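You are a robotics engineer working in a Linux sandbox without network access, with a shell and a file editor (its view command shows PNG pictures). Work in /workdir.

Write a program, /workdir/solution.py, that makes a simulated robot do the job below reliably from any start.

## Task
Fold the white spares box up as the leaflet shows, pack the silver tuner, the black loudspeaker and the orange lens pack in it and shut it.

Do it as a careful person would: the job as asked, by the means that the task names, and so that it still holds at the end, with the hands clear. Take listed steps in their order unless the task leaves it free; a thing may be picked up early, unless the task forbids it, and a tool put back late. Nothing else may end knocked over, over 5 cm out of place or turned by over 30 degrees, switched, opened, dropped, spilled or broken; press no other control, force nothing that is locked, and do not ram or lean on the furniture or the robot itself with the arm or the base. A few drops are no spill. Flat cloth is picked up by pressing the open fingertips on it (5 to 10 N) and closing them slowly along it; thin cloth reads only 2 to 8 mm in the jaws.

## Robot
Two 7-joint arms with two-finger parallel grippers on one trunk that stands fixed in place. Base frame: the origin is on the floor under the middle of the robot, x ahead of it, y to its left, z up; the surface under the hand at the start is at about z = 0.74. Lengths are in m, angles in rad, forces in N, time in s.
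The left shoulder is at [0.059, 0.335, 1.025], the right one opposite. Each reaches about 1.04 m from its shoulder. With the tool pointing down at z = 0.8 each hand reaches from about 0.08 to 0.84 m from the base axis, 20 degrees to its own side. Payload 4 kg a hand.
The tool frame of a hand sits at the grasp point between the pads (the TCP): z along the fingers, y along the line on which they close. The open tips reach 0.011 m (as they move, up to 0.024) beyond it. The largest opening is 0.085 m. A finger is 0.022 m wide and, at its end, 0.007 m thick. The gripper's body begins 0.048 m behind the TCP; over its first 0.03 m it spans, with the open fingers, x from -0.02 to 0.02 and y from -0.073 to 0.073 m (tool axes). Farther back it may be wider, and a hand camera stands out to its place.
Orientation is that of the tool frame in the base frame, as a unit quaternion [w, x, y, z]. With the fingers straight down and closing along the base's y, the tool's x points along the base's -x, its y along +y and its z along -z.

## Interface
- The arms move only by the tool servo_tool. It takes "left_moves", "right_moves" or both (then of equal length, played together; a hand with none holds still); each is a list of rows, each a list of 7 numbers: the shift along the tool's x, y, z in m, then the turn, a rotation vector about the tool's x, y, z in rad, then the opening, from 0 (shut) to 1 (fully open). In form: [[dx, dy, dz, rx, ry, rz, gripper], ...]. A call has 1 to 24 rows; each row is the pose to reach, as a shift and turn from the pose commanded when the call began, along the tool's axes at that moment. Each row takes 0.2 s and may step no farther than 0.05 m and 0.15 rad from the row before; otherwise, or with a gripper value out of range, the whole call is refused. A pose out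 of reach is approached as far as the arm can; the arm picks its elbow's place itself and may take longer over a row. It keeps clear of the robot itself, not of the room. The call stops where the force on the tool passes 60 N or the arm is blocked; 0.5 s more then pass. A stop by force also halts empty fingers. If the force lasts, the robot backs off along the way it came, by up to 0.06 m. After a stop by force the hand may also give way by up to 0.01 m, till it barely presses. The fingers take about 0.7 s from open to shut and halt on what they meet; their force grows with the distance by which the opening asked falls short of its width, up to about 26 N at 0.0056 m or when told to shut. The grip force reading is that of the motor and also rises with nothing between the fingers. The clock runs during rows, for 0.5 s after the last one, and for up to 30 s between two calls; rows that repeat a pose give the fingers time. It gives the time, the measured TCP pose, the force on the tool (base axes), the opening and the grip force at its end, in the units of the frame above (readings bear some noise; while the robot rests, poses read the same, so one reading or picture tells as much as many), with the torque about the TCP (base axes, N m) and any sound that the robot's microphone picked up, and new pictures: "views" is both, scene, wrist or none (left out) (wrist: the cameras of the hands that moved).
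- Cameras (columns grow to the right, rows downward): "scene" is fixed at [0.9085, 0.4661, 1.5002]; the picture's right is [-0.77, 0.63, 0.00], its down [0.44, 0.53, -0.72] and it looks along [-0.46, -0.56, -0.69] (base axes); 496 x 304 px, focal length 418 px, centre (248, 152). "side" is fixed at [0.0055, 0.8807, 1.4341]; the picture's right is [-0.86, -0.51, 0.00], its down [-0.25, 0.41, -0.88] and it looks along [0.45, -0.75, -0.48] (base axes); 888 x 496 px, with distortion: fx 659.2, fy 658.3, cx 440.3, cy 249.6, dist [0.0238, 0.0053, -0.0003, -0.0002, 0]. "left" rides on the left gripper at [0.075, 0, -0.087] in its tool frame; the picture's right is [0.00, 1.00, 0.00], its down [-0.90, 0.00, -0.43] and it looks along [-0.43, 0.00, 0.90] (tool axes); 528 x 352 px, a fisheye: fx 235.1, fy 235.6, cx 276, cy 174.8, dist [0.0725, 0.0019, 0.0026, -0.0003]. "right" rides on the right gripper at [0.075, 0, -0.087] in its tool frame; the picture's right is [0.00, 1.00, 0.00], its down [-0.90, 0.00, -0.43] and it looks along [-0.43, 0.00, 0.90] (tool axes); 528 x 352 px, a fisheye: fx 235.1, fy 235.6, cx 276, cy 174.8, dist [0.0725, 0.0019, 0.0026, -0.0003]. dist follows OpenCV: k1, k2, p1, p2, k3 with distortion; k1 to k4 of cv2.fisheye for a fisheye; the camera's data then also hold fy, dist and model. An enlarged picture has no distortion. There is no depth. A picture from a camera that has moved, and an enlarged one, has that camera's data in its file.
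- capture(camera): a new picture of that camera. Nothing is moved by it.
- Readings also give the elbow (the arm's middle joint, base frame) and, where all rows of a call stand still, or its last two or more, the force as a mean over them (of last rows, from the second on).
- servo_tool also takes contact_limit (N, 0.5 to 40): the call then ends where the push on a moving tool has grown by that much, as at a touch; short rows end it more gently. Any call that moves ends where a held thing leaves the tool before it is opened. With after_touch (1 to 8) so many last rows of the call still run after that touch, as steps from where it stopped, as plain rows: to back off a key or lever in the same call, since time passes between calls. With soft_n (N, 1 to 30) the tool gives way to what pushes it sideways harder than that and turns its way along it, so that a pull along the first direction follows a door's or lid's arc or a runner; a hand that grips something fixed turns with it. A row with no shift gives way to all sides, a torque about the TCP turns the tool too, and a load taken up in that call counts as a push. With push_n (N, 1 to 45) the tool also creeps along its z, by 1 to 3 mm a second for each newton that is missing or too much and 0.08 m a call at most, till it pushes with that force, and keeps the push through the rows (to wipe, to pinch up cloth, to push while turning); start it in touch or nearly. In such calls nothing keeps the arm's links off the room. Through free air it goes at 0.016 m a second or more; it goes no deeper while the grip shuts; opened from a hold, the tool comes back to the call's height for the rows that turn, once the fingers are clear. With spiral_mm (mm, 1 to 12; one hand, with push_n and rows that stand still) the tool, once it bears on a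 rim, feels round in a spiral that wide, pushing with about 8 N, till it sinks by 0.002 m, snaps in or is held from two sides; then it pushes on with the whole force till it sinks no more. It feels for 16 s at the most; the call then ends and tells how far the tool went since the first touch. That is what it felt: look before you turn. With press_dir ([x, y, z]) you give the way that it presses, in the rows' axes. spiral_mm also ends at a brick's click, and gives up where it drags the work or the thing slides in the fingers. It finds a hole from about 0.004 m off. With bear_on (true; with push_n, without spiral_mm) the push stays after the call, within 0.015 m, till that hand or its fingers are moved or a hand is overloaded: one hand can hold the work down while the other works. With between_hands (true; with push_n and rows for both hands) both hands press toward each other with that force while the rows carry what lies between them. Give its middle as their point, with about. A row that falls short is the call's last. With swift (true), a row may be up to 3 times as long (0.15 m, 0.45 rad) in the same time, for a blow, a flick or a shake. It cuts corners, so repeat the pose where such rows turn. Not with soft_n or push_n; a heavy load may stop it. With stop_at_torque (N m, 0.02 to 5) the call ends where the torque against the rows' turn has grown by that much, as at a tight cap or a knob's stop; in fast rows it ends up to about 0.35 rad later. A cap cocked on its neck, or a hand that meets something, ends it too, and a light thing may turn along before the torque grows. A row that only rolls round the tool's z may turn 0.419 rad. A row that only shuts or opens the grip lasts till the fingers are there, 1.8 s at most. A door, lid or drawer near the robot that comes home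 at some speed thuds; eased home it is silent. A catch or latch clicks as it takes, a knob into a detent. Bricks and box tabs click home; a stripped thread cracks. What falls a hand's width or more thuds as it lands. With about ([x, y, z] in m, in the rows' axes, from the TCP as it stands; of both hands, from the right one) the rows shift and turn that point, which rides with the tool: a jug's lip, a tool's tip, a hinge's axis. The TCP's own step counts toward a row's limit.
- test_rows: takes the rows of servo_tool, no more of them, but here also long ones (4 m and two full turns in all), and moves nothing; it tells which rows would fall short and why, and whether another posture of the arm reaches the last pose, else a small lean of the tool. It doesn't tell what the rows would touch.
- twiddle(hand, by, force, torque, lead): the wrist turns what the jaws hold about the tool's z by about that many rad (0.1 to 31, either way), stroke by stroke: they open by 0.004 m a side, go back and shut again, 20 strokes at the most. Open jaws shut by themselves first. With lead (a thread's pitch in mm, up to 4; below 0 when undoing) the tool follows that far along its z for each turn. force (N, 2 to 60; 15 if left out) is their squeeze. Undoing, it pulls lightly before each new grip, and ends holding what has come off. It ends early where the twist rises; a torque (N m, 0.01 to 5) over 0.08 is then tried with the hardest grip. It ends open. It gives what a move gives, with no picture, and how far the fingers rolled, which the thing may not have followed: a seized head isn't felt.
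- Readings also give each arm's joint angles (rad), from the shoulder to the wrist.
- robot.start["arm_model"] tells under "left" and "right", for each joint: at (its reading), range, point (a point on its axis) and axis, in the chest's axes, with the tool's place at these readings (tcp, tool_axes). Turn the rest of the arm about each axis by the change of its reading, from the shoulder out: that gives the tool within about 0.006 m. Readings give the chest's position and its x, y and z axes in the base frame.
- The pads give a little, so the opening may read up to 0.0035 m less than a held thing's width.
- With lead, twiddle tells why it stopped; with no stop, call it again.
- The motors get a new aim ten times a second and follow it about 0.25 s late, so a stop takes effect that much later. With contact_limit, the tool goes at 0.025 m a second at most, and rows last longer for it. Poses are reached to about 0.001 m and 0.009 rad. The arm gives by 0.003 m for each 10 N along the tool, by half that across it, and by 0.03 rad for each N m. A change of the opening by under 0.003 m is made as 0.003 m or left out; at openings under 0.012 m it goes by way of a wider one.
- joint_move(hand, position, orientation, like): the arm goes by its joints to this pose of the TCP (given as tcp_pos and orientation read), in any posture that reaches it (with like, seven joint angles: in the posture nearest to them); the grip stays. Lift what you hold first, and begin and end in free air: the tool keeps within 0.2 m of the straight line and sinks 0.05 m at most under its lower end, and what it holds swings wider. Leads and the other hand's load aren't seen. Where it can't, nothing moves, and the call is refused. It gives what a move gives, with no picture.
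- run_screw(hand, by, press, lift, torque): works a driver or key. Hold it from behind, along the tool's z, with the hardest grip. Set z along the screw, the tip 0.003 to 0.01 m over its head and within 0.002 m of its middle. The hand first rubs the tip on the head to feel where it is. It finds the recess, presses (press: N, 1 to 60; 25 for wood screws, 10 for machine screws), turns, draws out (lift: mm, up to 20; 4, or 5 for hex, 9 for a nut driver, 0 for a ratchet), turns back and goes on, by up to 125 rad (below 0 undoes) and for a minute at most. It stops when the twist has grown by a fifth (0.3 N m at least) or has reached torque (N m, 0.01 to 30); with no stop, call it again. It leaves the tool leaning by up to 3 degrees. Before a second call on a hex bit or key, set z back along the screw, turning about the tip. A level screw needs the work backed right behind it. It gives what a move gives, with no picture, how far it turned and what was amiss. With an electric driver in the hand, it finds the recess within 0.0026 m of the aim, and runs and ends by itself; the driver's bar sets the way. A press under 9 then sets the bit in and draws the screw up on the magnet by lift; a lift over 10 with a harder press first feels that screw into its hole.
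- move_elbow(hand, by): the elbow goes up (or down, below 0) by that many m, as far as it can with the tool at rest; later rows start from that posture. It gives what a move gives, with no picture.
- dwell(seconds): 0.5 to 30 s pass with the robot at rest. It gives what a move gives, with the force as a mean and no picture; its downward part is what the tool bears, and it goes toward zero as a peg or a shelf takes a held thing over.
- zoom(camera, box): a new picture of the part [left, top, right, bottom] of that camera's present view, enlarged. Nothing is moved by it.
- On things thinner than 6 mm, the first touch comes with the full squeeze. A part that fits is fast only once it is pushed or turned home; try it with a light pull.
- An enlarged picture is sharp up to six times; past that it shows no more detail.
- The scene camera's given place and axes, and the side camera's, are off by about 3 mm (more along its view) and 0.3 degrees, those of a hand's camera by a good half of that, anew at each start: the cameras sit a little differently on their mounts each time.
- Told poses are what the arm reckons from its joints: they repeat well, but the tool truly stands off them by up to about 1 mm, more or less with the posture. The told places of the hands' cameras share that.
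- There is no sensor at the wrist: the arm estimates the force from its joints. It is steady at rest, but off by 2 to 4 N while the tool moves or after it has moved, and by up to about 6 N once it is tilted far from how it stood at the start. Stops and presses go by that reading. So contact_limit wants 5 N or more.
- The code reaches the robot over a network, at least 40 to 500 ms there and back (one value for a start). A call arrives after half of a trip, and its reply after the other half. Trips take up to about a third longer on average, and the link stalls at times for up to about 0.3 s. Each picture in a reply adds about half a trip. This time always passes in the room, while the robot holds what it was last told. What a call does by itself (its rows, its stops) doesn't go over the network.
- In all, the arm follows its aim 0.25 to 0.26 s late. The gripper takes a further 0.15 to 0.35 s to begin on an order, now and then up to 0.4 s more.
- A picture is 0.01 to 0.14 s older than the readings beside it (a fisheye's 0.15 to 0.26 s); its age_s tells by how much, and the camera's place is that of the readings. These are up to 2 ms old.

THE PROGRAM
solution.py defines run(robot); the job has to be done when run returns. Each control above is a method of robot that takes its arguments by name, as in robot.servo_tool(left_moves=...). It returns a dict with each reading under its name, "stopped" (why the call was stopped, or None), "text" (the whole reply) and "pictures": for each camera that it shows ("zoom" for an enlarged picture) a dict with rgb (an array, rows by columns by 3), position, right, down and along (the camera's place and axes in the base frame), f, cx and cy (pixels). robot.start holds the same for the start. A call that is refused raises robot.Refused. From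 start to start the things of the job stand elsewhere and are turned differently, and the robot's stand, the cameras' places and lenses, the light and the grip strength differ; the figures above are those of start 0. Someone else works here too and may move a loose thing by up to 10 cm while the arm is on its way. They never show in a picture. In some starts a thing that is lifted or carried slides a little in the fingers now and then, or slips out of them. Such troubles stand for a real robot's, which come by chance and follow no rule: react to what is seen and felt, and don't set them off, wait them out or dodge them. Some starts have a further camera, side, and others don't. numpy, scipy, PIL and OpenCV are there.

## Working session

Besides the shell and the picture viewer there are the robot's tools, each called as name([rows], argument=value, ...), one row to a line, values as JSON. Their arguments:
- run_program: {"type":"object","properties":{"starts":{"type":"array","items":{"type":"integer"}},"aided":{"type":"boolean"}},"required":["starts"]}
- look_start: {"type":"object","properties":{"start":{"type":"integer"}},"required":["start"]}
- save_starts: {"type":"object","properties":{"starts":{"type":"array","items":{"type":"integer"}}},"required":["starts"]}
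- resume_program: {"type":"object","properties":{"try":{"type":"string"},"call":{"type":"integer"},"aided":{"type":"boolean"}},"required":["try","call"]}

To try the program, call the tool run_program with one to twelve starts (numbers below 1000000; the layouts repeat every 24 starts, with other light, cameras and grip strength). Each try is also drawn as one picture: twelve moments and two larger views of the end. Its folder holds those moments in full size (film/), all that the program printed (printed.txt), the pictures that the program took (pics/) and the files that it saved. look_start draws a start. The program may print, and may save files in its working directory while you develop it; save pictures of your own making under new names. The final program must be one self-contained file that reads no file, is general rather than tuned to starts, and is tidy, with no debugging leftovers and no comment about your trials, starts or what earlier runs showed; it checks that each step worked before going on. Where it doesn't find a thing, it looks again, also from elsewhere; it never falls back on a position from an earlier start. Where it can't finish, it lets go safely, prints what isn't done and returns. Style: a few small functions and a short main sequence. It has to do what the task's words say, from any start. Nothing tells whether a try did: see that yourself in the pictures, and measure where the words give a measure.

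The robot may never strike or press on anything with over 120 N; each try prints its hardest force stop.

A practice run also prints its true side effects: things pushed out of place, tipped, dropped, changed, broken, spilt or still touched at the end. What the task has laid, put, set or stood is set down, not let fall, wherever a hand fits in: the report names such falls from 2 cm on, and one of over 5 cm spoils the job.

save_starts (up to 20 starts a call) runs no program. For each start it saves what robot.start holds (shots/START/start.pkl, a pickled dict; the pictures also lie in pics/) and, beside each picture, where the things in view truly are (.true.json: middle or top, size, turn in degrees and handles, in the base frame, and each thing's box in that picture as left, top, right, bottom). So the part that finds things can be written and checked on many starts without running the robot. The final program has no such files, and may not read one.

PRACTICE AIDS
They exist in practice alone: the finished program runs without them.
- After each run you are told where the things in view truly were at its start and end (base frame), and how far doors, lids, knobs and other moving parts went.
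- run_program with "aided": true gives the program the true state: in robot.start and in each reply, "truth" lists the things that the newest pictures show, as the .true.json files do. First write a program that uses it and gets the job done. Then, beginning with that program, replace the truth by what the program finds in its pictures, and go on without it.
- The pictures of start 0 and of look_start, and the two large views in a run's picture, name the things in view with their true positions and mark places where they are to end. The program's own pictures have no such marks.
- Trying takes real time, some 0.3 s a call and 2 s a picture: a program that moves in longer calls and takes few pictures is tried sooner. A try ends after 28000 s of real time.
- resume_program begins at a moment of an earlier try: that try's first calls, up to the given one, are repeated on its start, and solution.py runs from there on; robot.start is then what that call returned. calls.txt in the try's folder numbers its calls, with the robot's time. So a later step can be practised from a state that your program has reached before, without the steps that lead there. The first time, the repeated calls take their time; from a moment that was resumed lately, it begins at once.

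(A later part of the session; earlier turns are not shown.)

```bash
cd /workdir && cat lib0.py && cat ops.py
```

```text
import numpy as np, cv2, json, re
from scipy.spatial.transform import Rotation as Rot
HANDS = ("left", "right")
rad = np.radians

def rot(axis, deg):
    return Rot.from_euler(axis, deg, degrees=True).as_matrix()

DOWN = np.diag([-1.0, 1, -1])

def reach(g):
    return np.sqrt(0.05715**2 - (0.0425 * g - 0.0049)**2) - 0.0326

class Rig:
    def __init__(s, robot):
        s.robot = robot; s.r = robot.start; s.cmd = {}; s.grip = {}; s.n = 0
        s.T = {}; s.said = {}; s.strict = True
        for h in HANDS:
            s.cmd[h] = s.pose(h); s.grip[h] = min(1.0, s.r[h + "_gripper_width"] / 0.085)
            if s.grip[h] < 0.03: s.grip[h] = 0.0
        s.note()
    def pose(s, h):
        q = s.r[h + "_orientation"]
        return np.array(s.r[h + "_tcp_pos"]), Rot.from_quat([q[1], q[2], q[3], q[0]]).as_matrix()
    def note(s):
        s.fresh = set()
        for t in s.r.get("truth") or []:
            n = t["name"].replace("white spares box", "").strip() or "box"
            s.T[n] = t; s.fresh.add(n)
    def call(s, name, **k):
        r = getattr(s.robot, name)(**k); s.n += 1
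        if "left_tcp_pos" in r: s.r = r
        else: s.r = dict(s.r, truth=r.get("truth"))
        s.note()
        return r
    def move(s, left=None, right=None, step=0.04, turn=0.13, **opt):
        """each: list of (p, R, g) waypoints"""
        ways = {h: w for h, w in (("left", left), ("right", right)) if w}
        rows = {h: [] for h in ways}
        last = {h: (*s.cmd[h], s.grip[h]) for h in ways}
        for i in range(max(map(len, ways.values()))):
            nxt = {h: w[min(i, len(w) - 1)] for h, w in ways.items()}
            w = {h: Rot.from_matrix(last[h][1].T @ nxt[h][1]).as_rotvec() for h in ways}
            n = max(int(max(np.linalg.norm(nxt[h][0] - last[h][0]) / step, np.linalg.norm(w[h]) / turn)) + 1 for h in ways)
            for h in ways:
                for k in range(1, n + 1):
                    rows[h].append((last[h][0] + (nxt[h][0] - last[h][0]) * k / n, last[h][1] @ Rot.from_rotvec(w[h] * k / n).as_matrix(), nxt[h][2]))
            last = nxt
        N = len(next(iter(rows.values())))
        i = again = 0
        while i < N:
            j = min(N, i + 24)
            for h in ways:
                for k in range(i, j):
                    if Rot.from_matrix(s.cmd[h][1].T @ rows[h][k][1]).magnitude() > 2.0: j = k; break
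            a = {}
            for h in ways:
                p0, R0 = s.cmd[h]
                a[h + "_moves"] = [[*map(float, R0.T @ (p - p0)), *map(float, Rot.from_matrix(R0.T @ R).as_rotvec()), float(g)] for p, R, g in rows[h][i:j]]
            r = s.call("servo_tool", **a, **opt)
            for h in ways:
                s.cmd[h] = rows[h][j - 1][:2]; s.grip[h] = rows[h][j - 1][2]
                if r["stopped"] or "push_n" in opt or "out of reach" in r["text"]: s.cmd[h] = s.pose(h)
            if r["stopped"] and "left the tool" in r["stopped"] and again < 4:
                again += 1; print("   > slip")
                k = int(re.search(r"stopped in row (\d+)", r["text"]).group(1))
                for h in HANDS:
                    if h not in ways:
                        ways[h] = 1; rows[h] = [(*s.cmd[h], s.grip[h])] * N
                    s.cmd[h] = s.pose(h)
                i += k - 1
                continue
            if r["stopped"] or "out of reach" in r["text"]:
                for h in HANDS: s.cmd[h] = s.pose(h)
                if "out of reach" in r["text"] and s.strict: raise RuntimeError([l for l in r["text"].split("\n") if "out of reach" in l])
                break
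            i = j
        if "right" in ways: s.ymin = min(getattr(s, "ymin", 0), r["right_elbow"][1])
        for l in r["text"].split("\n"):
            if not l.startswith(("stops so", "time", "left_", "right_", "chest", "left joints", "right joints")) and l.strip(): print("   >", l.split("; the commanded")[0][:200])
        return r
    def frame(s, c, yaw):
        s.c = np.array([c[0], c[1], 0.74]); s.B = rot("z", yaw)
    def at(s, tip, R, g=0.0):
        """tip in box mm; R in box frame"""
        Rw = s.B @ R
        return s.c + s.B @ np.array(tip, float) / 1000 - Rw[:, 2] * reach(g), Rw, g
    def tip(s, h):
        p, R = s.pose(h)
        return s.B.T @ (p + R[:, 2] * reach(s.grip[h]) - s.c) * 1000
    def show(s, tag, *names):
        if getattr(s, "eyes", None): s.call("capture", camera=s.eyes)
        b = s.T.get("box")
        out = f"[{s.n}] {s.r['time']:.0f}s {tag}: "
        for h in HANDS:
            out += f"{h[0].upper()}{np.round(s.tip(h), 1).tolist()} F{np.round(s.B.T @ s.r[h + '_contact_force'], 0).astype(int).tolist()} "
        if b:
            d = s.B.T @ (np.array(b["centre"]) - s.c) * 1000
            out += f"box{np.round(d).astype(int).tolist()} y{b['yaw']:.0f} t{b['tilt']} "
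        for n, t in s.T.items():
            if "now" in t and n in s.fresh and (abs(t["now"] - s.said.get(n, 0)) > 1.5 or n in names):
                s.said[n] = t["now"]
                out += f"{''.join(w[0] for w in n.split()).upper()}={t['now']:.0f} "
        print(out)

def tool(yaw=0, lean=0, towards=0):
    """box-frame tool orientation: yaw 0 has the camera on the box's +x side; the wrist leans toward the box azimuth `towards`"""
    ax = np.array([-np.sin(rad(towards)), np.cos(rad(towards)), 0])
    return Rot.from_rotvec(ax * rad(lean)).as_matrix() @ rot("z", yaw + 180) @ DOWN

def project(c, P):
    d = np.asarray(P, float) - c["position"]
    x, y, z = d @ c["right"], d @ c["down"], d @ c["along"]
    if c.get("model") == "fisheye":
        r = np.hypot(x, y) + 1e-12; t = np.arctan2(r, z); k = c["dist"]
        s = t * (1 + k[0] * t**2 + k[1] * t**4 + k[2] * t**6 + k[3] * t**8) / r
        u, v = x * s, y * s
    else:
        u, v = x / z, y / z
    return np.stack([c["cx"] + c["f"] * u, c["cy"] + c.get("fy", c["f"]) * v], -1)

CAMS = {"scene": None}
def peek(g, cam, pt, size):
    if cam in HANDS:
        p, R = g.pose(cam)
        c = dict(position=p + R @ [0.075, 0, -0.087], right=R[:, 1], down=R @ [-0.903, 0, -0.43], along=R @ [-0.43, 0, 0.903], f=235.1, cx=276, cy=175, model="fisheye", dist=[0.0725, 0.0019, 0.0026, -0.0003]); W, H = 528, 352
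    elif cam in g.robot.start.get("pictures", {}):
        c = g.robot.start["pictures"][cam]; H, W = c["rgb"].shape[:2]
    else:
        c = g.robot.capture(camera=cam)["pictures"][cam]; H, W = c["rgb"].shape[:2]
        g.robot.start.setdefault("pictures", {})[cam] = c
    P = g.c + g.B @ np.array(pt, float) / 1000
    u, v = project(c, P); w = size / 2000 * c["f"] / np.linalg.norm(P - c["position"]); h = w * H / W
    try:
        g.call("zoom", camera=cam, box=[int(max(0, u - w)), int(max(0, v - h)), int(min(W, u + w)), int(min(H, v + h))])
    except Exception as e:
        print("peek", cam, str(e)[:80])

PIV = {"box": (0, 0), "right side": (86.5, 0), "left side": (-86.5, 0), "front wall": (0, -81.5), "back wall": (0, 81.5)}
def reframe(g):
    A, Bq = [], []
    for n, p in PIV.items():
        if n in g.fresh:
            A.append(np.array(p) / 1000); Bq.append(g.T[n].get("pivot", g.T[n]["centre"])[:2])
    A, Bq = np.array(A), np.array(Bq)
    a, b = A - A.mean(0), Bq - Bq.mean(0)
    yaw = np.arctan2((a[:, 0] * b[:, 1] - a[:, 1] * b[:, 0]).sum(), (a * b).sum()) if len(A) > 2 else rad(g.T["box"]["yaw"])
    R = rot("z", np.degrees(yaw))[:2, :2]
    g.frame(Bq.mean(0) - R @ A.mean(0), np.degrees(yaw))

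def put(g, pt, R, grip, off):
    """pose that has the tool point `off` (mm from the middle of the tips) at box point pt"""
    return g.at(np.array(pt, float) - R @ np.array(off, float), R, grip)

def unit(az):
    return np.array([np.cos(rad(az)), np.sin(rad(az)), 0.0])
UP = np.array([0, 0, 1.0])
OTHER = {"left": "right", "right": "left"}
TIP = np.array([[x, y, 0.0] for x in (-11, 11) for y in (-7, 7)])

def touch(g, pt, R, push=(0, 0, 0)):
    """closed fingertips with their leading lowest edge at pt"""
    s = TIP @ R.T @ (np.array(push) - UP)
    w = np.exp((s - s.max()) / 1.0)
    return put(g, pt, R, 0, w @ TIP / w.sum())

def yaw_of(g, h):
    """unwrapped box-frame yaw of the camera side"""
    x = g.B.T @ g.cmd[h][1]
    z = -x[:, 2]; ax = np.cross(UP, z); n = np.linalg.norm(ax)
    U = Rot.from_rotvec(ax / max(n, 1e-9) * np.arcsin(min(n, 1))).as_matrix().T @ x
    a = np.degrees(np.arctan2(U[1, 0], U[0, 0]))
    by = np.degrees(np.arctan2(g.B[1, 0], g.B[0, 0])) % 360 - 180
    return wrap(h, a + by) - by

def wrap(h, a, g=None):
    return (a + 35) % 360 - 35 if h == "left" else (a - 35) % 360 + 35 - 360

def transit(g, h, pose, z=110):
    """waypoints: up, over (rolling the allowed way), down to pose"""
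    p0, R0 = g.cmd[h]; p1, R1, grip = pose
    top = 0.74 + z / 1000 + 0.024
    a = np.array([p0[0], p0[1], max(p0[2], top)]); b = np.array([p1[0], p1[1], max(p1[2], top)])
    y0 = yaw_of(g, h); g.cmd[h] = (p1, R1); y1 = yaw_of(g, h); g.cmd[h] = (p0, R0)
    S0, S1 = R0 @ (g.B @ tool(y0)).T, R1 @ (g.B @ tool(y1)).T
    w0, w1 = Rot.from_matrix(S0).as_rotvec(), Rot.from_matrix(S1).as_rotvec()
    out = [(a, R0, g.grip[h])]
    for t in (0.25, 0.5, 0.75, 1):
        out.append((a + (b - a) * t, Rot.from_rotvec(w0 + (w1 - w0) * t).as_matrix() @ g.B @ tool(y0 + (y1 - y0) * t), grip))
    return out + [pose]

def park(g, h):
    s = 1 if h == "left" else -1
    return g.at([0, -s * 260, 150], tool(yaw_of(g, h)))

class Hold:
    def __init__(s, g, h, xy, towards, yaw, lean=40, depth=20):
        s.g, s.h, s.xy, s.R, s.depth = g, h, np.array([*xy, 0.0]), tool(yaw, lean, towards), depth
    def pose(s, shift=(0, 0, 0), z=None):
        return touch(s.g, s.xy + shift + UP * (3 - s.depth if z is None else z), s.R)
    def press(s):
        s.g.move(**{s.h: [s.pose(z=4), s.pose(), s.pose()]}, step=0.02)

def both(g, h, ws, hold, hs, **k):
    return g.move(**{h: ws, hold.h: hs}, **k)

def lift_edge(g, h, hold, mid, az, length, R, name, over=9, top=36):
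    """mid: point on the hinge line; az: outward direction"""
    n = unit(az); mid = np.array([*mid, 0.0])
    P = lambda r, z: touch(g, mid + n * r + UP * z, R, -n)
    g.move(**{h: [P(length + 8, 6), P(length + 7, -2)]}, step=0.01); g.show("low", name)
    c = hold.pose(n * over * 0.8)
    both(g, h, [P(length - over, -3), P(length - over, -3)], hold, [c, c], step=0.008); g.show("in", name)
    r = length - over
    ws = [P(r * np.cos(rad(a)), r * np.sin(rad(a))) for a in np.linspace(0, top, 5)[1:]]
    g.move(**{h: ws}, step=0.006); g.show("up", name)
    both(g, h, [P(length + 8, r * np.sin(rad(top)) - 4)], hold, [hold.pose()], step=0.01); g.show("rel", name)

def fold_over(g, h, hold, mid, az, length, R, name, to, r=39):
    n = unit(az); mid = np.array([*mid, 0.0])
    P = lambda r, z: touch(g, mid + n * r + UP * z, R, -n)
    ws = [P(length + 7, 0.5), P(length - 3, 0.5), P(length - 6, 6), P(length - 10, 13), P(length - 18, 19)]
    g.move(**{h: ws}, step=0.008); g.show("p2", name); reframe(g)
    arc = [P(r * np.cos(rad(a)) + 1.5 * np.sin(rad(a)), 1.4 + r * np.sin(rad(a)) - 1.5 * np.cos(rad(a))) for a in np.linspace(50, to, 7)]
    g.move(**{h: arc + arc[-1:]}, step=0.012); g.show("over", name)
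    for i in range(7):
        if np.linalg.norm(arc[-1][0] - g.pose(h)[0]) < 0.0012: break
        seek(g, h, arc[-1], 1, 35); g.show("seek", name)
    g.move(**{h: arc[::-1][:6] + [P(40, 60)]}); g.show("rel", name)

def seek(g, h, pose, n=3, fmax=30, tol=0.001):
    """press on till the measured pose is the wanted one"""
    p, R, grip = pose
    for i in range(n):
        err = p - g.pose(h)[0]
        if np.linalg.norm(err) < tol or np.linalg.norm(g.r[h + "_contact_force"]) > fmax: break
        g.move(**{h: [(g.cmd[h][0] + err, R, grip)] * 2})

def crush(g, h, mid, az, R, name, to=147, r=36, fmax=24, start=60):
    n = unit(az); mid = np.array([*mid, 0.0])
    P = lambda a: touch(g, mid + n * (r * np.cos(rad(a)) + 1.5 * np.sin(rad(a))) + UP * (1.4 + r * np.sin(rad(a)) - 1.5 * np.cos(rad(a))), R, -n)
    arc = [P(a) for a in np.linspace(start, to, 7)]
    g.move(**{h: arc + arc[-1:]}, step=0.02); g.show("over", name)
    for i in range(4):
        seek(g, h, arc[-1], 1, fmax); g.show("seek", name)
    g.move(**{h: arc[::-1][:6] + [(arc[1][0] + UP * 0.04, arc[1][1], 0)]}); g.show("rel", name)


def ear(g, h, sx, sy, R, name, to=165, r=42, z=9):
    """closed fingertips sweep the ear round its hinge"""
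    body = (np.vstack([TIP, [[x, y, -15] for x in (-7, 7) for y in (-15, 15)]]) @ R.T)
    ws = []
    for a in [-75, -40] + list(np.linspace(0, to, 10)):
        d = np.array([-sx * np.sin(rad(a)), sy * np.cos(rad(a)), 0]); n = np.array([-sx * np.cos(rad(a)), -sy * np.sin(rad(a)), 0])
        xh = 90
        k = np.exp((body @ n) / 2); lead = k @ body / k.sum()
        pt = np.array([sx * xh, sy * 78.3, 0]) + d * r - n * 1.5 - lead * [1, 1, 0]
        ws.append(g.at(pt + UP * (z - body[:4, 2].min()), R))
    g.move(**{h: transit(g, h, ws[0], 85)})
    g.move(**{h: ws[1:7]}, step=0.02); g.show("ear", name)
    g.move(**{h: ws[7:] + ws[-1:]}, step=0.02); g.show("ear", name)
    back = ws[:-6:-1]
    g.move(**{h: back + [(back[-1][0] + UP * 0.07, *back[-1][1:])]}); g.show("rel", name)

def chain(phi, th, r):
    """point on the inner wall's outer face (y, z)"""
    d = lambda a: np.array([-np.cos(rad(a)), np.sin(rad(a))])
    return np.array([-81.5, 1.4]) + 49 * d(phi) + 6.9 * d(phi + th / 2) + r * d(phi + th) + 1.5 * d(phi + th - 90)

def jaw(g, yz, lean, w, u, yaw=0, x=0):
    """the +y finger's tip (u mm from its pad) at yz"""
    R = rot("x", lean) @ tool(yaw, 0, 0); ax = np.array([0, np.cos(rad(lean)), np.sin(rad(lean))])
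    return g.at(np.array([x, *yz]) - ax * (w / 2 + u), R, max(w, 0) / 85)

def roll_front(g, h, yaw=0, r=40):
    R = tool(90)
    P = lambda p: touch(g, [0, *p], R, (0, 1, 0))
    g.move(**{h: transit(g, h, P((-194, 15)), 60)})
    g.move(**{h: [P((-192, 6)), P((-190, -1.5)), P((-173.5, -2)), P((-173.5, -2))]}, step=0.008); g.show("in")
    g.move(**{h: [P((-172.5, 14)), P((-168, 26)), P((-160, 36)), P((-150, 40)), P((-143, 40))]}, step=0.006); g.show("up")
    g.move(**{h: [P((-170, 25)), P((-195, 25))]}); g.show("rel")
    J = lambda p, w=52: jaw(g, p, 35, w, 5, yaw)
    g.move(**{h: [J((-192, 12), 0)]})
    g.move(**{h: [J((-174, 12), 0), J((-166, 36), 0), J((-153, 58), 20), J((-130, 73))]}, step=0.01); g.show("lift")
    ws = [J(chain(90 * t, 70 * t, r - 4)) for t in (0.55, 0.65, 0.75, 0.85)]
    g.move(**{h: ws + ws[-1:]}, step=0.015); g.show("raise")
    path = [(-75 + r * np.sin(rad(d)) + 1.4 * np.cos(rad(d)), 51.5 - r * np.cos(rad(d)) + 1.4 * np.sin(rad(d)), lean) for d, r, lean in ((135, 36, 35), (110, 36, 30), (90, 37, 24), (70, 38, 16), (55, 39, 10), (42, 41, 5), (32, 43, 2))]
    for y, z, lean in path + [(-51, 8, 0), (-60, 8, -2), (-68, 8, -4), (-73, 8, -5)]:
        w = (y + 83.2 + max(lean / 20, -lean * 0.6)) / np.cos(rad(lean))
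        pose = jaw(g, (y, z), lean, w, 0, yaw)
        g.move(**{h: [pose, pose]}, step=0.005); g.show(f"roll{y:.0f} w{w:.0f}/{g.r[h + '_gripper_width'] * 1000:.1f} {g.r[h + '_grip_force']}", "wall top", "inner wall")
< truncated lines 292-371 >
...camera="side"); g.show("rel")

def on_lid(g, a, th, s, lean, off=0, yaw=-180):
    """closed tips on the lid's outside, s from the lid hinge; back wall at a, lid folded th"""
    pt = np.array([0, 81.5, 1.4]) + rot("x", a) @ [0, 49, 0] + rot("x", a + th) @ [0, s, -1.4 - off]
    R = tool(yaw, lean, 90); n = rot("x", a + th) @ UP
    k = TIP @ R.T @ n; w = np.exp(k - k.max())
    return put(g, pt, R, 0, w @ TIP / w.sum())

def shut(g):
    h = "right"; L = lambda *a, **k: on_lid(g, *a, **k)
    Rl = tool(270, 40, -90)
    stop = lambda y, z=42: put(g, [0, y, z], Rl, 0.5, [-11, 0, 0])
    g.move(left=transit(g, "left", stop(-100), 90), right=transit(g, h, g.at([0, 310, 40], tool(-180, 30, 90)), 110))
    g.move(left=[stop(-81)], right=[g.at([0, 270, 35], tool(-180, 50, 90)), L(24, 0, 135, 62, 18)]); g.show("under")
    g.move(right=[L(35, 0, 135, 62), L(45, 0, 135, 62), L(55, 0, 130, 62), L(60, 0, 80, 62), L(65, 0, 45, 58)], step=0.02); g.show("65")
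    g.move(right=[L(78, 0, 40, 52), L(90, 0, 40, 45), L(90, 10, 40, 45)], step=0.01); g.show("90")
    for th, sd, lean in ((25, 45, 40), (40, 55, 35), (55, 70, 30), (66, 85, 30), (70, 90, 30)):
        g.move(right=[L(90, th, sd, lean)] * 2, step=0.01); g.show(f"th{th}", "lid flap")
    g.move(left=[stop(-100, 45), stop(-100, 82)]); g.show("left up")
    g.move(left=[stop(-66, 80)] * 2, step=0.01); g.show("push", "lid flap")
    for th in (75, 80):
        g.move(right=[L(90, th, 90, 30)] * 2, left=[stop(-66, 80 - (th - 70) * 1.3)] * 2, step=0.01); g.show(f"th{th}", "lid flap")
    g.move(left=[stop(-90, 70), stop(-150, 90)]); g.show("off", "lid flap")
    g.move(right=[L(90, 86, 110, 22), L(90, 90, 135, 15), L(90, 90, 135, 15)], step=0.01); g.show("slide", "lid", "lid flap")
    g.move(right=[L(90, 96, 137, 15)] * 2, step=0.01); g.show("press", "lid", "lid flap")
    g.move(right=[L(90, 80, 135, 15), L(90, 60, 135, 22), g.at([0, 150, 200], tool(-180, 25, 90))], step=0.02); g.show("up", "lid", "back wall")

def tipped(t, pt):
    o = np.array([0, -83.0, 0])
    return o + rot("x", t) @ (np.array(pt, float) - o)

def lid_pt(t, a, th, x, s, w):
    return tipped(t, np.array([0, 81.5, 1.4]) + rot("x", a) @ [0, 49, 0] + rot("x", a + th) @ [x, s, w])

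def lid_up(g, h="right", t=45):
    def P(a, lean, off=0):
        R = tool(-180, lean, 90); k = TIP @ R.T @ (rot("x", a + t) @ UP); w = np.exp(k - k.max())
        return put(g, lid_pt(t, a, 0, 0, 28, -1.4 - off), R, 0, w @ TIP / w.sum())
    g.move(**{h: transit(g, h, g.at([0, 350, 90], tool(-180, 15, 90)), 110)})
    g.move(left=[pinch(g, "left", tip=k) for k in np.linspace(0, t, 5)[1:]], turn=0.1); g.show("tipped")
    g.move(**{h: [g.at([0, 220, 120], tool(-180, 55, 90)), P(0, 72, 22)]}); g.show("under")
    arc = [P(a, 72 - a * 0.65) for a in (0, 15, 30, 45, 60, 75, 93)]
    g.move(**{h: arc + arc[-1:]}, step=0.012); g.show("up")
    g.move(**{h: arc[:2:-1] + [P(45, 40, 60)]}); g.show("rel")

def wings(g, h="right", t=45, a=45, to=100):
    for sx, yaw in ((1, 0), (-1, -180)):
        W = lambda th, up=0, w=0: g.at(lid_pt(t, a, 0, sx * (82 + 31 * np.cos(rad(th))), 108 + up, 31 * np.sin(rad(th))), rot("x", t + a - 90) @ tool(yaw - sx * th), w)
        p, R, _ = W(0, 105, 0.8)
        g.move(**{h: transit(g, h, (p, R, 0.8), 380) + [W(0, 0, 0.8)]}); g.show("open")
        g.move(**{h: [W(0)] * 4}); g.show("pinch")
        g.move(**{h: [W(th) for th in np.linspace(0, to, 9)] + [W(to)]}); g.show("roll")
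        g.move(**{h: [W(th) for th in np.linspace(to, 50, 4)] + [W(50, 0, 0.2)] * 3 + [W(50, 105, 0.2)]}); g.show("rel")

def flap(g, h="right", t=45, a=45, to=125):
    def W(t, a, th, up=0, w=0):
        r = 14 + up
        return g.at(lid_pt(t, a, 0, 0, 153.1 + r * np.cos(rad(th)), r * np.sin(rad(th))), rot("x", t + a + th - 90) @ tool(-180), w)
    g.move(**{h: transit(g, h, W(t, a, 0, 50, 0.8), 380) + [W(t, a, 0, 0, 0.8)] + [W(t, a, 0)] * 4}); g.show("pinch")
    ks = np.linspace(0, 1, 8)[1:]
    g.move(left=[pinch(g, "left", tip=t * (1 - k)) for k in ks], **{h: [W(t * (1 - k), a - (a - 25) * k, 75 * k) for k in ks]}, turn=0.1); g.show("level")
    g.move(**{h: [W(0, 25 - 17 * k, 75 + (to - 75) * k) for k in ks] + [W(0, 8, to)]}); g.show("fold")
    g.move(**{h: [W(0, 8 + 22 * k, to - (to - 62) * k) for k in ks] + [W(0, 30, 62, 0, 0.25)] * 3 + [W(0, 30, 62, 60, 0.25)]}); g.show("rel")

def wings(g, h="right", t=22, a=37, to=100):
    g.move(left=[pinch(g, "left", tip=t)] * 2, turn=0.1); g.show("tip")
    for sx, yaw in ((1, 0), (-1, -180)):
        def W(th, up=0, w=0, out=0, back=0):
            return g.at(lid_pt(t, a, 0, sx * (82 + out + 31 * np.cos(rad(th))), 108 + up, 31 * np.sin(rad(th)) - back), rot("x", t + a - 90) @ tool(yaw - sx * th), w)
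        g.move(**{h: transit(g, h, W(0, 45, 0.8, 40, 90), 100) + [W(0, 45, 0.8, 40), W(0, 0, 0.8)]}); g.show("open")
        g.move(**{h: [W(0)] * 4}); g.show("pinch")
        g.move(**{h: [W(th) for th in np.linspace(0, to, 9)] + [W(to)]}); g.show("roll")
        g.move(**{h: [W(th) for th in np.linspace(to, 50, 4)] + [W(50, 0, 0.2)] * 3 + [W(50, 45, 0.2), W(50, 45, 0.2, 50), W(50, 45, 0.2, 50, 130)]}); g.show("rel")

def flap(g, h="right", t=22, a=37, to=125):
    def W(t, a, th, up=0, w=0, back=0):
        r = 14 + up
        return g.at(lid_pt(t, a, 0, 0, 153.1 + r * np.cos(rad(th)), r * np.sin(rad(th)) - back), rot("x", t + a + th - 90) @ tool(-180), w)
    g.move(**{h: transit(g, h, W(t, a, 0, 45, 0.8, 90), 100) + [W(t, a, 0, 45, 0.8), W(t, a, 0, 0, 0.8)] + [W(t, a, 0)] * 4}); g.show("pinch")
    ks = np.linspace(0, 1, 8)[1:]
    g.move(left=[pinch(g, "left", tip=t * (1 - k)) for k in ks], **{h: [W(t * (1 - k), a - (a - 25) * k, 75 * k) for k in ks]}, turn=0.1); g.show("level")
    g.move(**{h: [W(0, 25 - 17 * k, 75 + (to - 75) * k) for k in ks] + [W(0, 8, to)]}); g.show("fold")
    g.move(**{h: [W(0, 8 + 22 * k, to - (to - 62) * k) for k in ks] + [W(0, 30, 62, 0, 0.25)] * 3 + [W(0, 30, 62, 60, 0.25)]}); g.show("rel")

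SLOTS = {"silver tuner": ((-38, 24), 0, 38, 17), "black loudspeaker": ((37, 24), 0, 32, 19), "orange lens pack": ((0, -31), 90, 40, 20)}
def pack(g, name, h="left"):
    xy, az, width, height = SLOTS[name]
    g.call("capture", camera="side")
    t = g.T[name]; p = (np.array(t["centre"]) - g.c) @ g.B * 1000
    yaw = (t["yaw"] - np.degrees(np.arctan2(g.B[1, 0], g.B[0, 0])) - 10) % 180 + 10
    to = min((az, az + 180), key=lambda a: abs(a - yaw))
    w = width / 85; shut = (width - 8) / 85
    def G(xy, z, yaw, grip):
        q, R, _ = g.at([xy[0], xy[1], z], tool(yaw), w)
        return q, R, grip
    g.move(**{h: transit(g, h, G(p, 50, yaw, w + 0.3), 90) + [G(p, 4, yaw, w + 0.3)]}); g.show("down")
    g.move(**{h: [G(p, 4, yaw, shut)] * 3}); g.show(f"grip {g.r[h + '_gripper_width']} {g.r[h + '_grip_force']}")
    g.move(**{h: transit(g, h, G(xy, 40, to, shut), 70) + [G(xy, 7.5, to, shut)]}); g.show("in")
    g.move(**{h: [G(xy, 7.5, to, w + 0.1)] * 3 + [G(xy, 80, to, w + 0.1)]}); g.show("out")
    print(name, np.round((np.array(g.T[name]["centre"]) - g.c) @ g.B * 1000))

def on_wing(g, h, a, L, th, s=105, w=26, lean=12, out=0, up=0):
    sx = 1 if h == "left" else -1
    pt = lid_pt(0, a, L, sx * (82 + out + w * np.cos(rad(th)) + 1.4 * np.sin(rad(th))), s, w * np.sin(rad(th)) - 1.4 * np.cos(rad(th)))
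    return put(g, pt + UP * up, tool(90 - 90 * sx, lean, 90 - 90 * sx), 0, [-11, 0, 0])

def squeeze(g):
    def go(tag, *ws, **k):
        g.move(**{h: [on_wing(g, h, *w[:3], **(w[3] if len(w) > 3 else {})) for w in ws] for h in HANDS}, **k); g.show(tag)
    for h in ("right", "left"): g.move(**{h: transit(g, h, on_wing(g, h, 23, 0, 90, out=45), 150)}); g.show("ready")
    go("sq", (23, 0, 96), (23, 0, 96), step=0.015)
    for a, L in ((45, 0), (70, 0), (86, 6), (90, 18), (90, 32), (90, 45), (90, 55), (90, 62)):
        go(f"{a} {L}", (a, L, 96), (a, L, 96), step=0.015)
    g.call("capture", camera="scene")
    go("open", (90, 62, 96, dict(out=12)), (90, 62, 96, dict(out=12)), step=0.006)
    g.call("dwell", seconds=3); g.show("rest", "lid", "back wall", "lid flap")
    go("up", (90, 62, 96, dict(out=30, up=80)))
    g.call("capture", camera="scene")

def carry(g, c, yaw, x=0):
    h = "left"; c0, y0 = g.c.copy(), np.degrees(np.arctan2(g.B[1, 0], g.B[0, 0])) % 360
    P = lambda **k: pinch(g, h, shift=(x, 0, 0), **k)
    g.move(left=transit(g, h, P(w=0.25, z=75), 90) + [P(w=0.25, z=30)] + [P(z=30)] * 3); g.show("pinched")
    ws = []
    for k in np.linspace(0, 1, 6)[1:]:
        g.frame(c0[:2] + (np.array(c) - c0[:2]) * k, y0 + (yaw - y0) * k); ws.append(P(z=30))
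    g.move(left=ws + ws[-1:]); g.show("carried")
    g.move(left=[P(w=0.25, z=30)] * 3 + [P(w=0.25, z=90)]); g.show("left")

def span(g, A, B, yaw, down=0):
    """jaws with the pads' tip edges at the box points A and B"""
    d = np.array(A, float) - B; w = np.linalg.norm(d)
    lean = np.degrees(np.arcsin(d[2] / w)); az = np.degrees(np.arctan2(-d[1], -d[0]))
    return g.at((np.array(A, float) + B) / 2 - UP * down, tool(yaw, lean, az), min(1, w / 85))

def flatten(g, sx, h="right", to=170, wait=5):
    def S(th, a=0, down=7, r=30, A=None):
        ax, az = A or (82 + r * np.cos(rad(th)) + 1.4 * np.sin(rad(th)), 1.4 + r * np.sin(rad(th)) - 1.4 * np.cos(rad(th)))
        y, z = 81.5 + 135 * np.cos(rad(a)), 135 * np.sin(rad(a))
        bz = 2.8 + 7 * np.sin(np.arctan2(az - 5, ax - 33))
        return span(g, (sx * ax, y, z + az), (sx * 33, y, z + bz), -90, down)
    top = S(0, 28, 0, A=(117, 12))
    g.move(**{h: transit(g, h, top, 150) + [S(0, a, 0, A=(117, 12)) for a in (18, 9, 2)] + [S(0, A=(117, 12))] * 2}); g.show("flat")
    for ths in ((50, 65, 80), (95, 110, 125), (140, 155, to)):
        g.move(**{h: [S(th) for th in ths for k in range(2)]}, step=0.008, turn=0.06); g.show(f"th{ths[-1]} w{g.r[h + '_gripper_width'] * 1000:.0f}")
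    g.call("dwell", seconds=wait); g.show("held")
    g.move(**{h: [S(th) for th in (150, 125, 100, 80)] + [S(80, a, 0) for a in (0, 12, 26, 45)]}); g.show("rel")

def flap(g, h="right", t=22, a=37, to=102):
    def W(t, a, th, up=0, w=0, back=0):
        r = 14 + up
        return g.at(lid_pt(t, a, 0, 0, 153.1 + r * np.cos(rad(th)), r * np.sin(rad(th)) - back), rot("x", t + a + th - 90) @ tool(-180), w)
    g.move(**{h: transit(g, h, W(t, a, 0, 45, 0.8, 90), 100) + [W(t, a, 0, 45, 0.8), W(t, a, 0, 0, 0.8)] + [W(t, a, 0)] * 4}); g.show("pinch")
    ks = np.linspace(0, 1, 8)[1:]
    g.move(left=[pinch(g, "left", tip=t * (1 - k)) for k in ks], **{h: [W(t * (1 - k), a - (a - 18) * k, to * k) for k in ks] + [W(0, 18, to)]}, turn=0.1); g.show("level")
    g.move(**{h: [W(0, 18 + 6 * k, to - (to - 50) * k) for k in ks] + [W(0, 24, 50, 0, 0.25)] * 3 + [W(0, 24, 50, 60, 0.25)]}); g.show("rel")

FINGER = np.array([[0, 0, 0], [0, 7, 0], [0, 15, -8.0]])
def on_lid(g, a, th, s, lean, off=0, w=50):
    """the front finger of half-open jaws on the lid's outside"""
    pt = lid_pt(0, a, th, 0, s, -1.4 - off); R = tool(-180, lean, 90); n = rot("x", a + th) @ UP
    F = (FINGER + [0, w / 2, 0]) * [1, -np.sign(R[1, 1]), 1]
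    k = F @ R.T @ n; k = np.exp(k - k.max())
    return put(g, pt, R, w / 85, k @ F / k.sum())

def shut(g):
    L = lambda *a, **k: on_lid(g, *a, **k)
    V = lambda th: L(90, th, 45, 100 - th)
    stop = lambda y, z, lean=25: put(g, [0, y, z], tool(270, lean, -90), 0, [-11, 0, 0])
    g.move(left=transit(g, "left", stop(-100, 25), 90), right=transit(g, "right", g.at([0, 345, 55], tool(-180, 30, 90), 50 / 85), 150))
    g.move(left=[stop(-83, 25)], right=[g.at([0, 300, 45], tool(-180, 45, 90), 50 / 85), L(24, 0, 150, 55, 18)]); g.show("under")
    g.move(right=[L(35, 0, 150, 55), L(45, 0, 145, 58), L(55, 0, 130, 60), L(60, 0, 80, 62), L(65, 0, 48, 60)], step=0.02); g.show("65")
    g.move(right=[L(78, 0, 45, 55), L(90, 0, 45, 55), L(90, 15, 45, 58), L(90, 30, 45, 62)], step=0.01); g.show("90")
    for th in (42, 52, 62, 72):
        g.move(right=[V(th)] * 2, step=0.01); g.show(f"th{th}", "lid flap")
    g.move(left=[stop(-125, 25), stop(-125, 56, 12)]); g.show("left up")
    for y in (-90, -78, -67):
        g.move(left=[stop(y, 56, 12)] * 2, step=0.008); g.show("push", "lid flap")
    for th in (76, 80):
        g.move(right=[V(th)] * 2, step=0.01); g.show(f"th{th}", "lid flap")
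    g.move(left=[stop(-95, 58, 12), stop(-95, 105, 12)]); g.show("off", "lid flap")
    g.move(left=[stop(-50, 100, 12), stop(-50, 70, 12)]); g.show("on", "lid")
    g.move(left=[stop(-50, 48, 12)] * 2, right=[V(88)] * 2, step=0.008); g.show("press", "lid", "lid flap", "back wall")
    g.call("dwell", seconds=3)
    g.move(right=[L(90, 88, 45, 12, 6, 70), L(90, 88, 45, 12, 100, 70)]); g.show("right off", "lid", "back wall")
    g.move(left=[stop(-50, 56, 12), stop(-50, 150, 12)]); g.show("up", "lid", "back wall")
    g.call("dwell", seconds=20); g.show("end", "lid", "back wall", "lid flap"); g.call("capture", camera="scene")

def on_lid(g, a, th, s, lean, off=0, yaw=-180):
    pt = lid_pt(0, a, th, 0, s, -1.4 - off); R = tool(yaw, lean, 90)
    k = TIP @ R.T @ (rot("x", a + th) @ UP); w = np.exp(k - k.max())
    return put(g, pt, R, 0, w @ TIP / w.sum())

def shut(g):
    L = lambda *a, **k: on_lid(g, *a, **k)
    stop = lambda y, z, lean=25: put(g, [0, y, z], tool(270, lean, -90), 0, [-11, 0, 0])
    g.move(left=transit(g, "left", stop(-100, 25), 90), right=transit(g, "right", g.at([0, 335, 45], tool(-180, 25, 90)), 150))
    g.move(left=[stop(-84, 25)], right=[g.at([0, 290, 40], tool(-180, 45, 90)), L(24, 0, 145, 58, 18)]); g.show("under")
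    g.move(right=[L(35, 0, 145, 58), L(45, 0, 140, 60), L(55, 0, 130, 62), L(60, 0, 80, 62), L(65, 0, 45, 58)], step=0.02); g.show("65")
    g.move(right=[L(78, 0, 40, 52), L(89, 0, 40, 45), L(89, 15, 40, 45), L(89, 30, 42, 40)], step=0.01); g.show("90")
    for th in (45, 58, 66, 73):
        g.move(right=[L(89, th, 45, 30)] * 2, step=0.01); g.show(f"th{th}", "lid flap", "lid", "back wall")
    g.move(left=[stop(-125, 25), stop(-125, 56, 12)]); g.show("left up", "lid", "back wall")
    for y in (-90, -78, -67):
        g.move(left=[stop(y, 56, 12)] * 2, step=0.008); g.show("push", "lid flap", "lid", "back wall")
    for th in (77, 81, 85):
        g.move(right=[L(89, th, 45, 30)] * 2, step=0.01); g.show(f"th{th}", "lid flap", "lid", "back wall")
    g.move(left=[stop(-95, 58, 12), stop(-95, 105, 12)]); g.show("off", "lid flap", "lid")
    g.move(left=[stop(-50, 100, 12), stop(-50, 70, 12)]); g.show("on", "lid")
    g.move(left=[stop(-50, 48, 12)] * 2, step=0.008); g.show("press", "lid", "lid flap", "back wall")
    g.call("dwell", seconds=3)
    g.move(right=[L(90, 88, 45, 30, 6), L(90, 88, 45, 30, 100)]); g.show("right off", "lid", "back wall")
    g.move(left=[stop(-50, 56, 12), stop(-50, 150, 12)]); g.show("up", "lid", "back wall")
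    g.call("dwell", seconds=20); g.show("end", "lid", "back wall", "lid flap"); g.call("capture", camera="scene")
```

```bash
cd /workdir && sed -n 136,222p ops.py
```

```text
        w = (y + 83.2 + max(lean / 20, -lean * 0.6)) / np.cos(rad(lean))
        pose = jaw(g, (y, z), lean, w, 0, yaw)
        g.move(**{h: [pose, pose]}, step=0.005); g.show(f"roll{y:.0f} w{w:.0f}/{g.r[h + '_gripper_width'] * 1000:.1f} {g.r[h + '_grip_force']}", "wall top", "inner wall")

def free(g, *hs):
    for h in hs:
        p, R = g.cmd[h]
        g.move(**{h: [(p + UP * 0.035, R, g.grip[h])] * 2}); g.cmd[h] = g.pose(h)

class Span(Hold):
    def pose(s, shift=(0, 0, 0), z=None):
        return s.g.at(s.xy + shift + UP * (2 + (3 - s.depth if z is None else z)), s.R, 1.0)

def pad(g, pt, R, n, w):
    """half-open jaws with the lowest pad corner of the finger that stands toward n at pt"""
    side = np.sign(R[:, 1] @ n)
    c = np.array([[x, side * w / 2, 0] for x in (-11, 11)]); z = (c @ R.T)[:, 2]
    k = np.exp(-(z - z.min()))
    return put(g, pt, R, w / 85, k @ c / k.sum())

def tilt(R, lean, az):
    return Rot.from_rotvec(np.cross(UP, unit(az)) * rad(lean)).as_matrix() @ R

def fold(g, h, hold, mid, az, length, R, name, to, R2=None, F=16, wait=0):
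    n = unit(az); mid = np.array([*mid, 0.0]); R2 = R if R2 is None else R2
    P = lambda r, z, R=R: touch(g, mid + n * r + UP * z, R, -n)
    A = lambda a, r, R=R: P(r * np.cos(rad(a)) + 1.4 * np.sin(rad(a)), 1.4 + r * np.sin(rad(a)) - 1.4 * np.cos(rad(a)), R)
    g.move(**{h: transit(g, h, P(length + 16, 15), 70)})
    r = length - 9; c = 3; at0 = g.tip(hold.h) @ n; z = -1
    g.move(**{h: [P(length + 16, 5), P(length + 15, -1), P(length + 6, -1)]})
    f0 = g.r[h + "_contact_force"] @ g.B @ n
    for i in range(5):
        both(g, h, [P(r, z)], hold, [hold.pose(n * c)], step=0.008)
        d = (g.pose(h)[0] - g.cmd[h][0]) @ g.B * 1000; short = d @ n; f = g.r[h + "_contact_force"] @ g.B @ n
        g.show(f"in {short:.1f} c{c:.0f} f0 {f0:.0f} z{z:.1f}", name)
        if f > F - 1 and z + d[2] < 0.6 or i == 4: break
        c += at0 - g.tip(hold.h) @ n + 0.3 * (F - f)
        r -= np.clip((F - f) * 0.8, 0, 8); z -= max(0, z + d[2] + 0.3)
    mid = mid + n * (r + short - length); r = length - short
    g.move(**{h: [A(a, r) for a in (15, 35, 55)]}, step=0.012); g.show("up", name)
    both(g, h, [A(45, length + 8), P(length + 8, 8)], hold, [hold.pose()], step=0.02); g.show("rel", name)
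    r2 = length - 10
    g.move(**{h: [P(length + 5, 2), P(length - 5, 3), P(length - 9, 9), P(length - 16, 16), A(50, r2), A(70, r2), A(90, r2, R2)]}, step=0.012); g.show("90", name)
    g.move(**{h: [A(a, r2, R2) for a in np.linspace(105, to, 5)]}, step=0.012); g.show("over", name)
    for i in range(3):
        if np.linalg.norm(A(to, r2, R2)[0] - g.pose(h)[0]) < 0.0012: break
        seek(g, h, A(to, r2, R2), 1, 30); g.show("seek", name)
    if wait: g.call("dwell", seconds=wait); g.show("wait", name)
    g.move(**{h: [A(a, r2, R2) for a in (150, 120, 90)] + [P(8, 65, R2)]}); g.show("rel", name)

def pinch(g, h, yaw=0, tip=0, shift=(0, 0, 0), w=0, z=20):
    T = rot("x", tip); o = np.array([0, -83.0, 0])
    return g.at(o + T @ (np.array([0, -78.5, z]) - o) + shift, T @ tool(yaw), w)

def raise_back(g, h, top=88):
    R = tool(-270); n = unit(90)
    P = lambda r, a, lean, dz=0: touch(g, [0, 81.5 + r * np.cos(rad(a)), r * np.sin(rad(a)) + dz], tilt(R, lean, 90), -n * 3)
    g.move(**{h: transit(g, h, P(262, 5, 50), 70)})
    g.move(left=[pinch(g, "left", tip=11)] * 2, turn=0.06); g.show("tipped")
    g.move(**{h: [P(215, 6, 50)]}); g.show("under")
    g.move(left=[pinch(g, "left")] * 2, turn=0.06); g.show("level")
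    for a, r, lean in ((15, 212, 50), (30, 208, 50), (50, 200, 45), (70, 190, 35), (top, 190, 25)):
        g.move(**{h: [P(r, a - 8, lean), P(r, a, lean)]}, step=0.02); g.show(f"arc{a}")
    g.move(**{h: [P(190, 70, 35), P(200, 50, 45), P(215, 30, 50), P(280, 25, 45)]}, step=0.03); g.show("rel")

def raise_back(g, h, tip=45, r=95, yaw=-180):
    def P(a, lean, t=0, dr=0, off=0):
        T = rot("x", t); o = np.array([0, -83.0, 0])
        pt = o + T @ (np.array([0, 81.5, 1.4]) - o) + rot("x", a + t) @ [0, r + dr, -1.4 - off]
        R = tool(yaw, lean, 90)
        n = rot("x", a + t) @ UP
        s = TIP @ R.T @ n; w = np.exp(s - s.max())
        return put(g, pt, R, 0, w @ TIP / w.sum())
    far = g.at([0, 350, 120], tool(yaw, 68, 90))
    g.move(**{h: transit(g, h, far, 110)})
    g.move(left=[pinch(g, "left", tip=t) for t in np.linspace(0, tip, 5)[1:]], turn=0.1); g.show("tipped")
    g.move(**{h: [P(0, 68, tip, 0, 25)]}); g.show("under")
    ts = np.linspace(tip, 0, 5)
    g.move(left=[pinch(g, "left", tip=t) for t in ts], **{h: [P(tip - t + 2 + (tip - t) * 0.1, 68, t) for t in ts]}, turn=0.08); g.show("level")
    g.move(**{h: [P(a, l) for a, l in ((60, 62), (70, 55), (80, 48), (91, 42), (91, 42))]}, step=0.015); g.show("up")
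    g.call("capture", camera="side")
    g.move(**{h: [P(a, l) for a, l in ((70, 55), (50, 68), (35, 70))] + [P(35, 70, 0, 110, 60)]}, step=0.02); g.show("rel")
    g.call("capture", camera="side"); g.show("rel")

def on_lid(g, a, th, s, lean, off=0, yaw=-180):
    """closed tips on the lid's outside, s from the lid hinge; back wall at a, lid folded th"""
    pt = np.array([0, 81.5, 1.4]) + rot("x", a) @ [0, 49, 0] + rot("x", a + th) @ [0, s, -1.4 - off]
```

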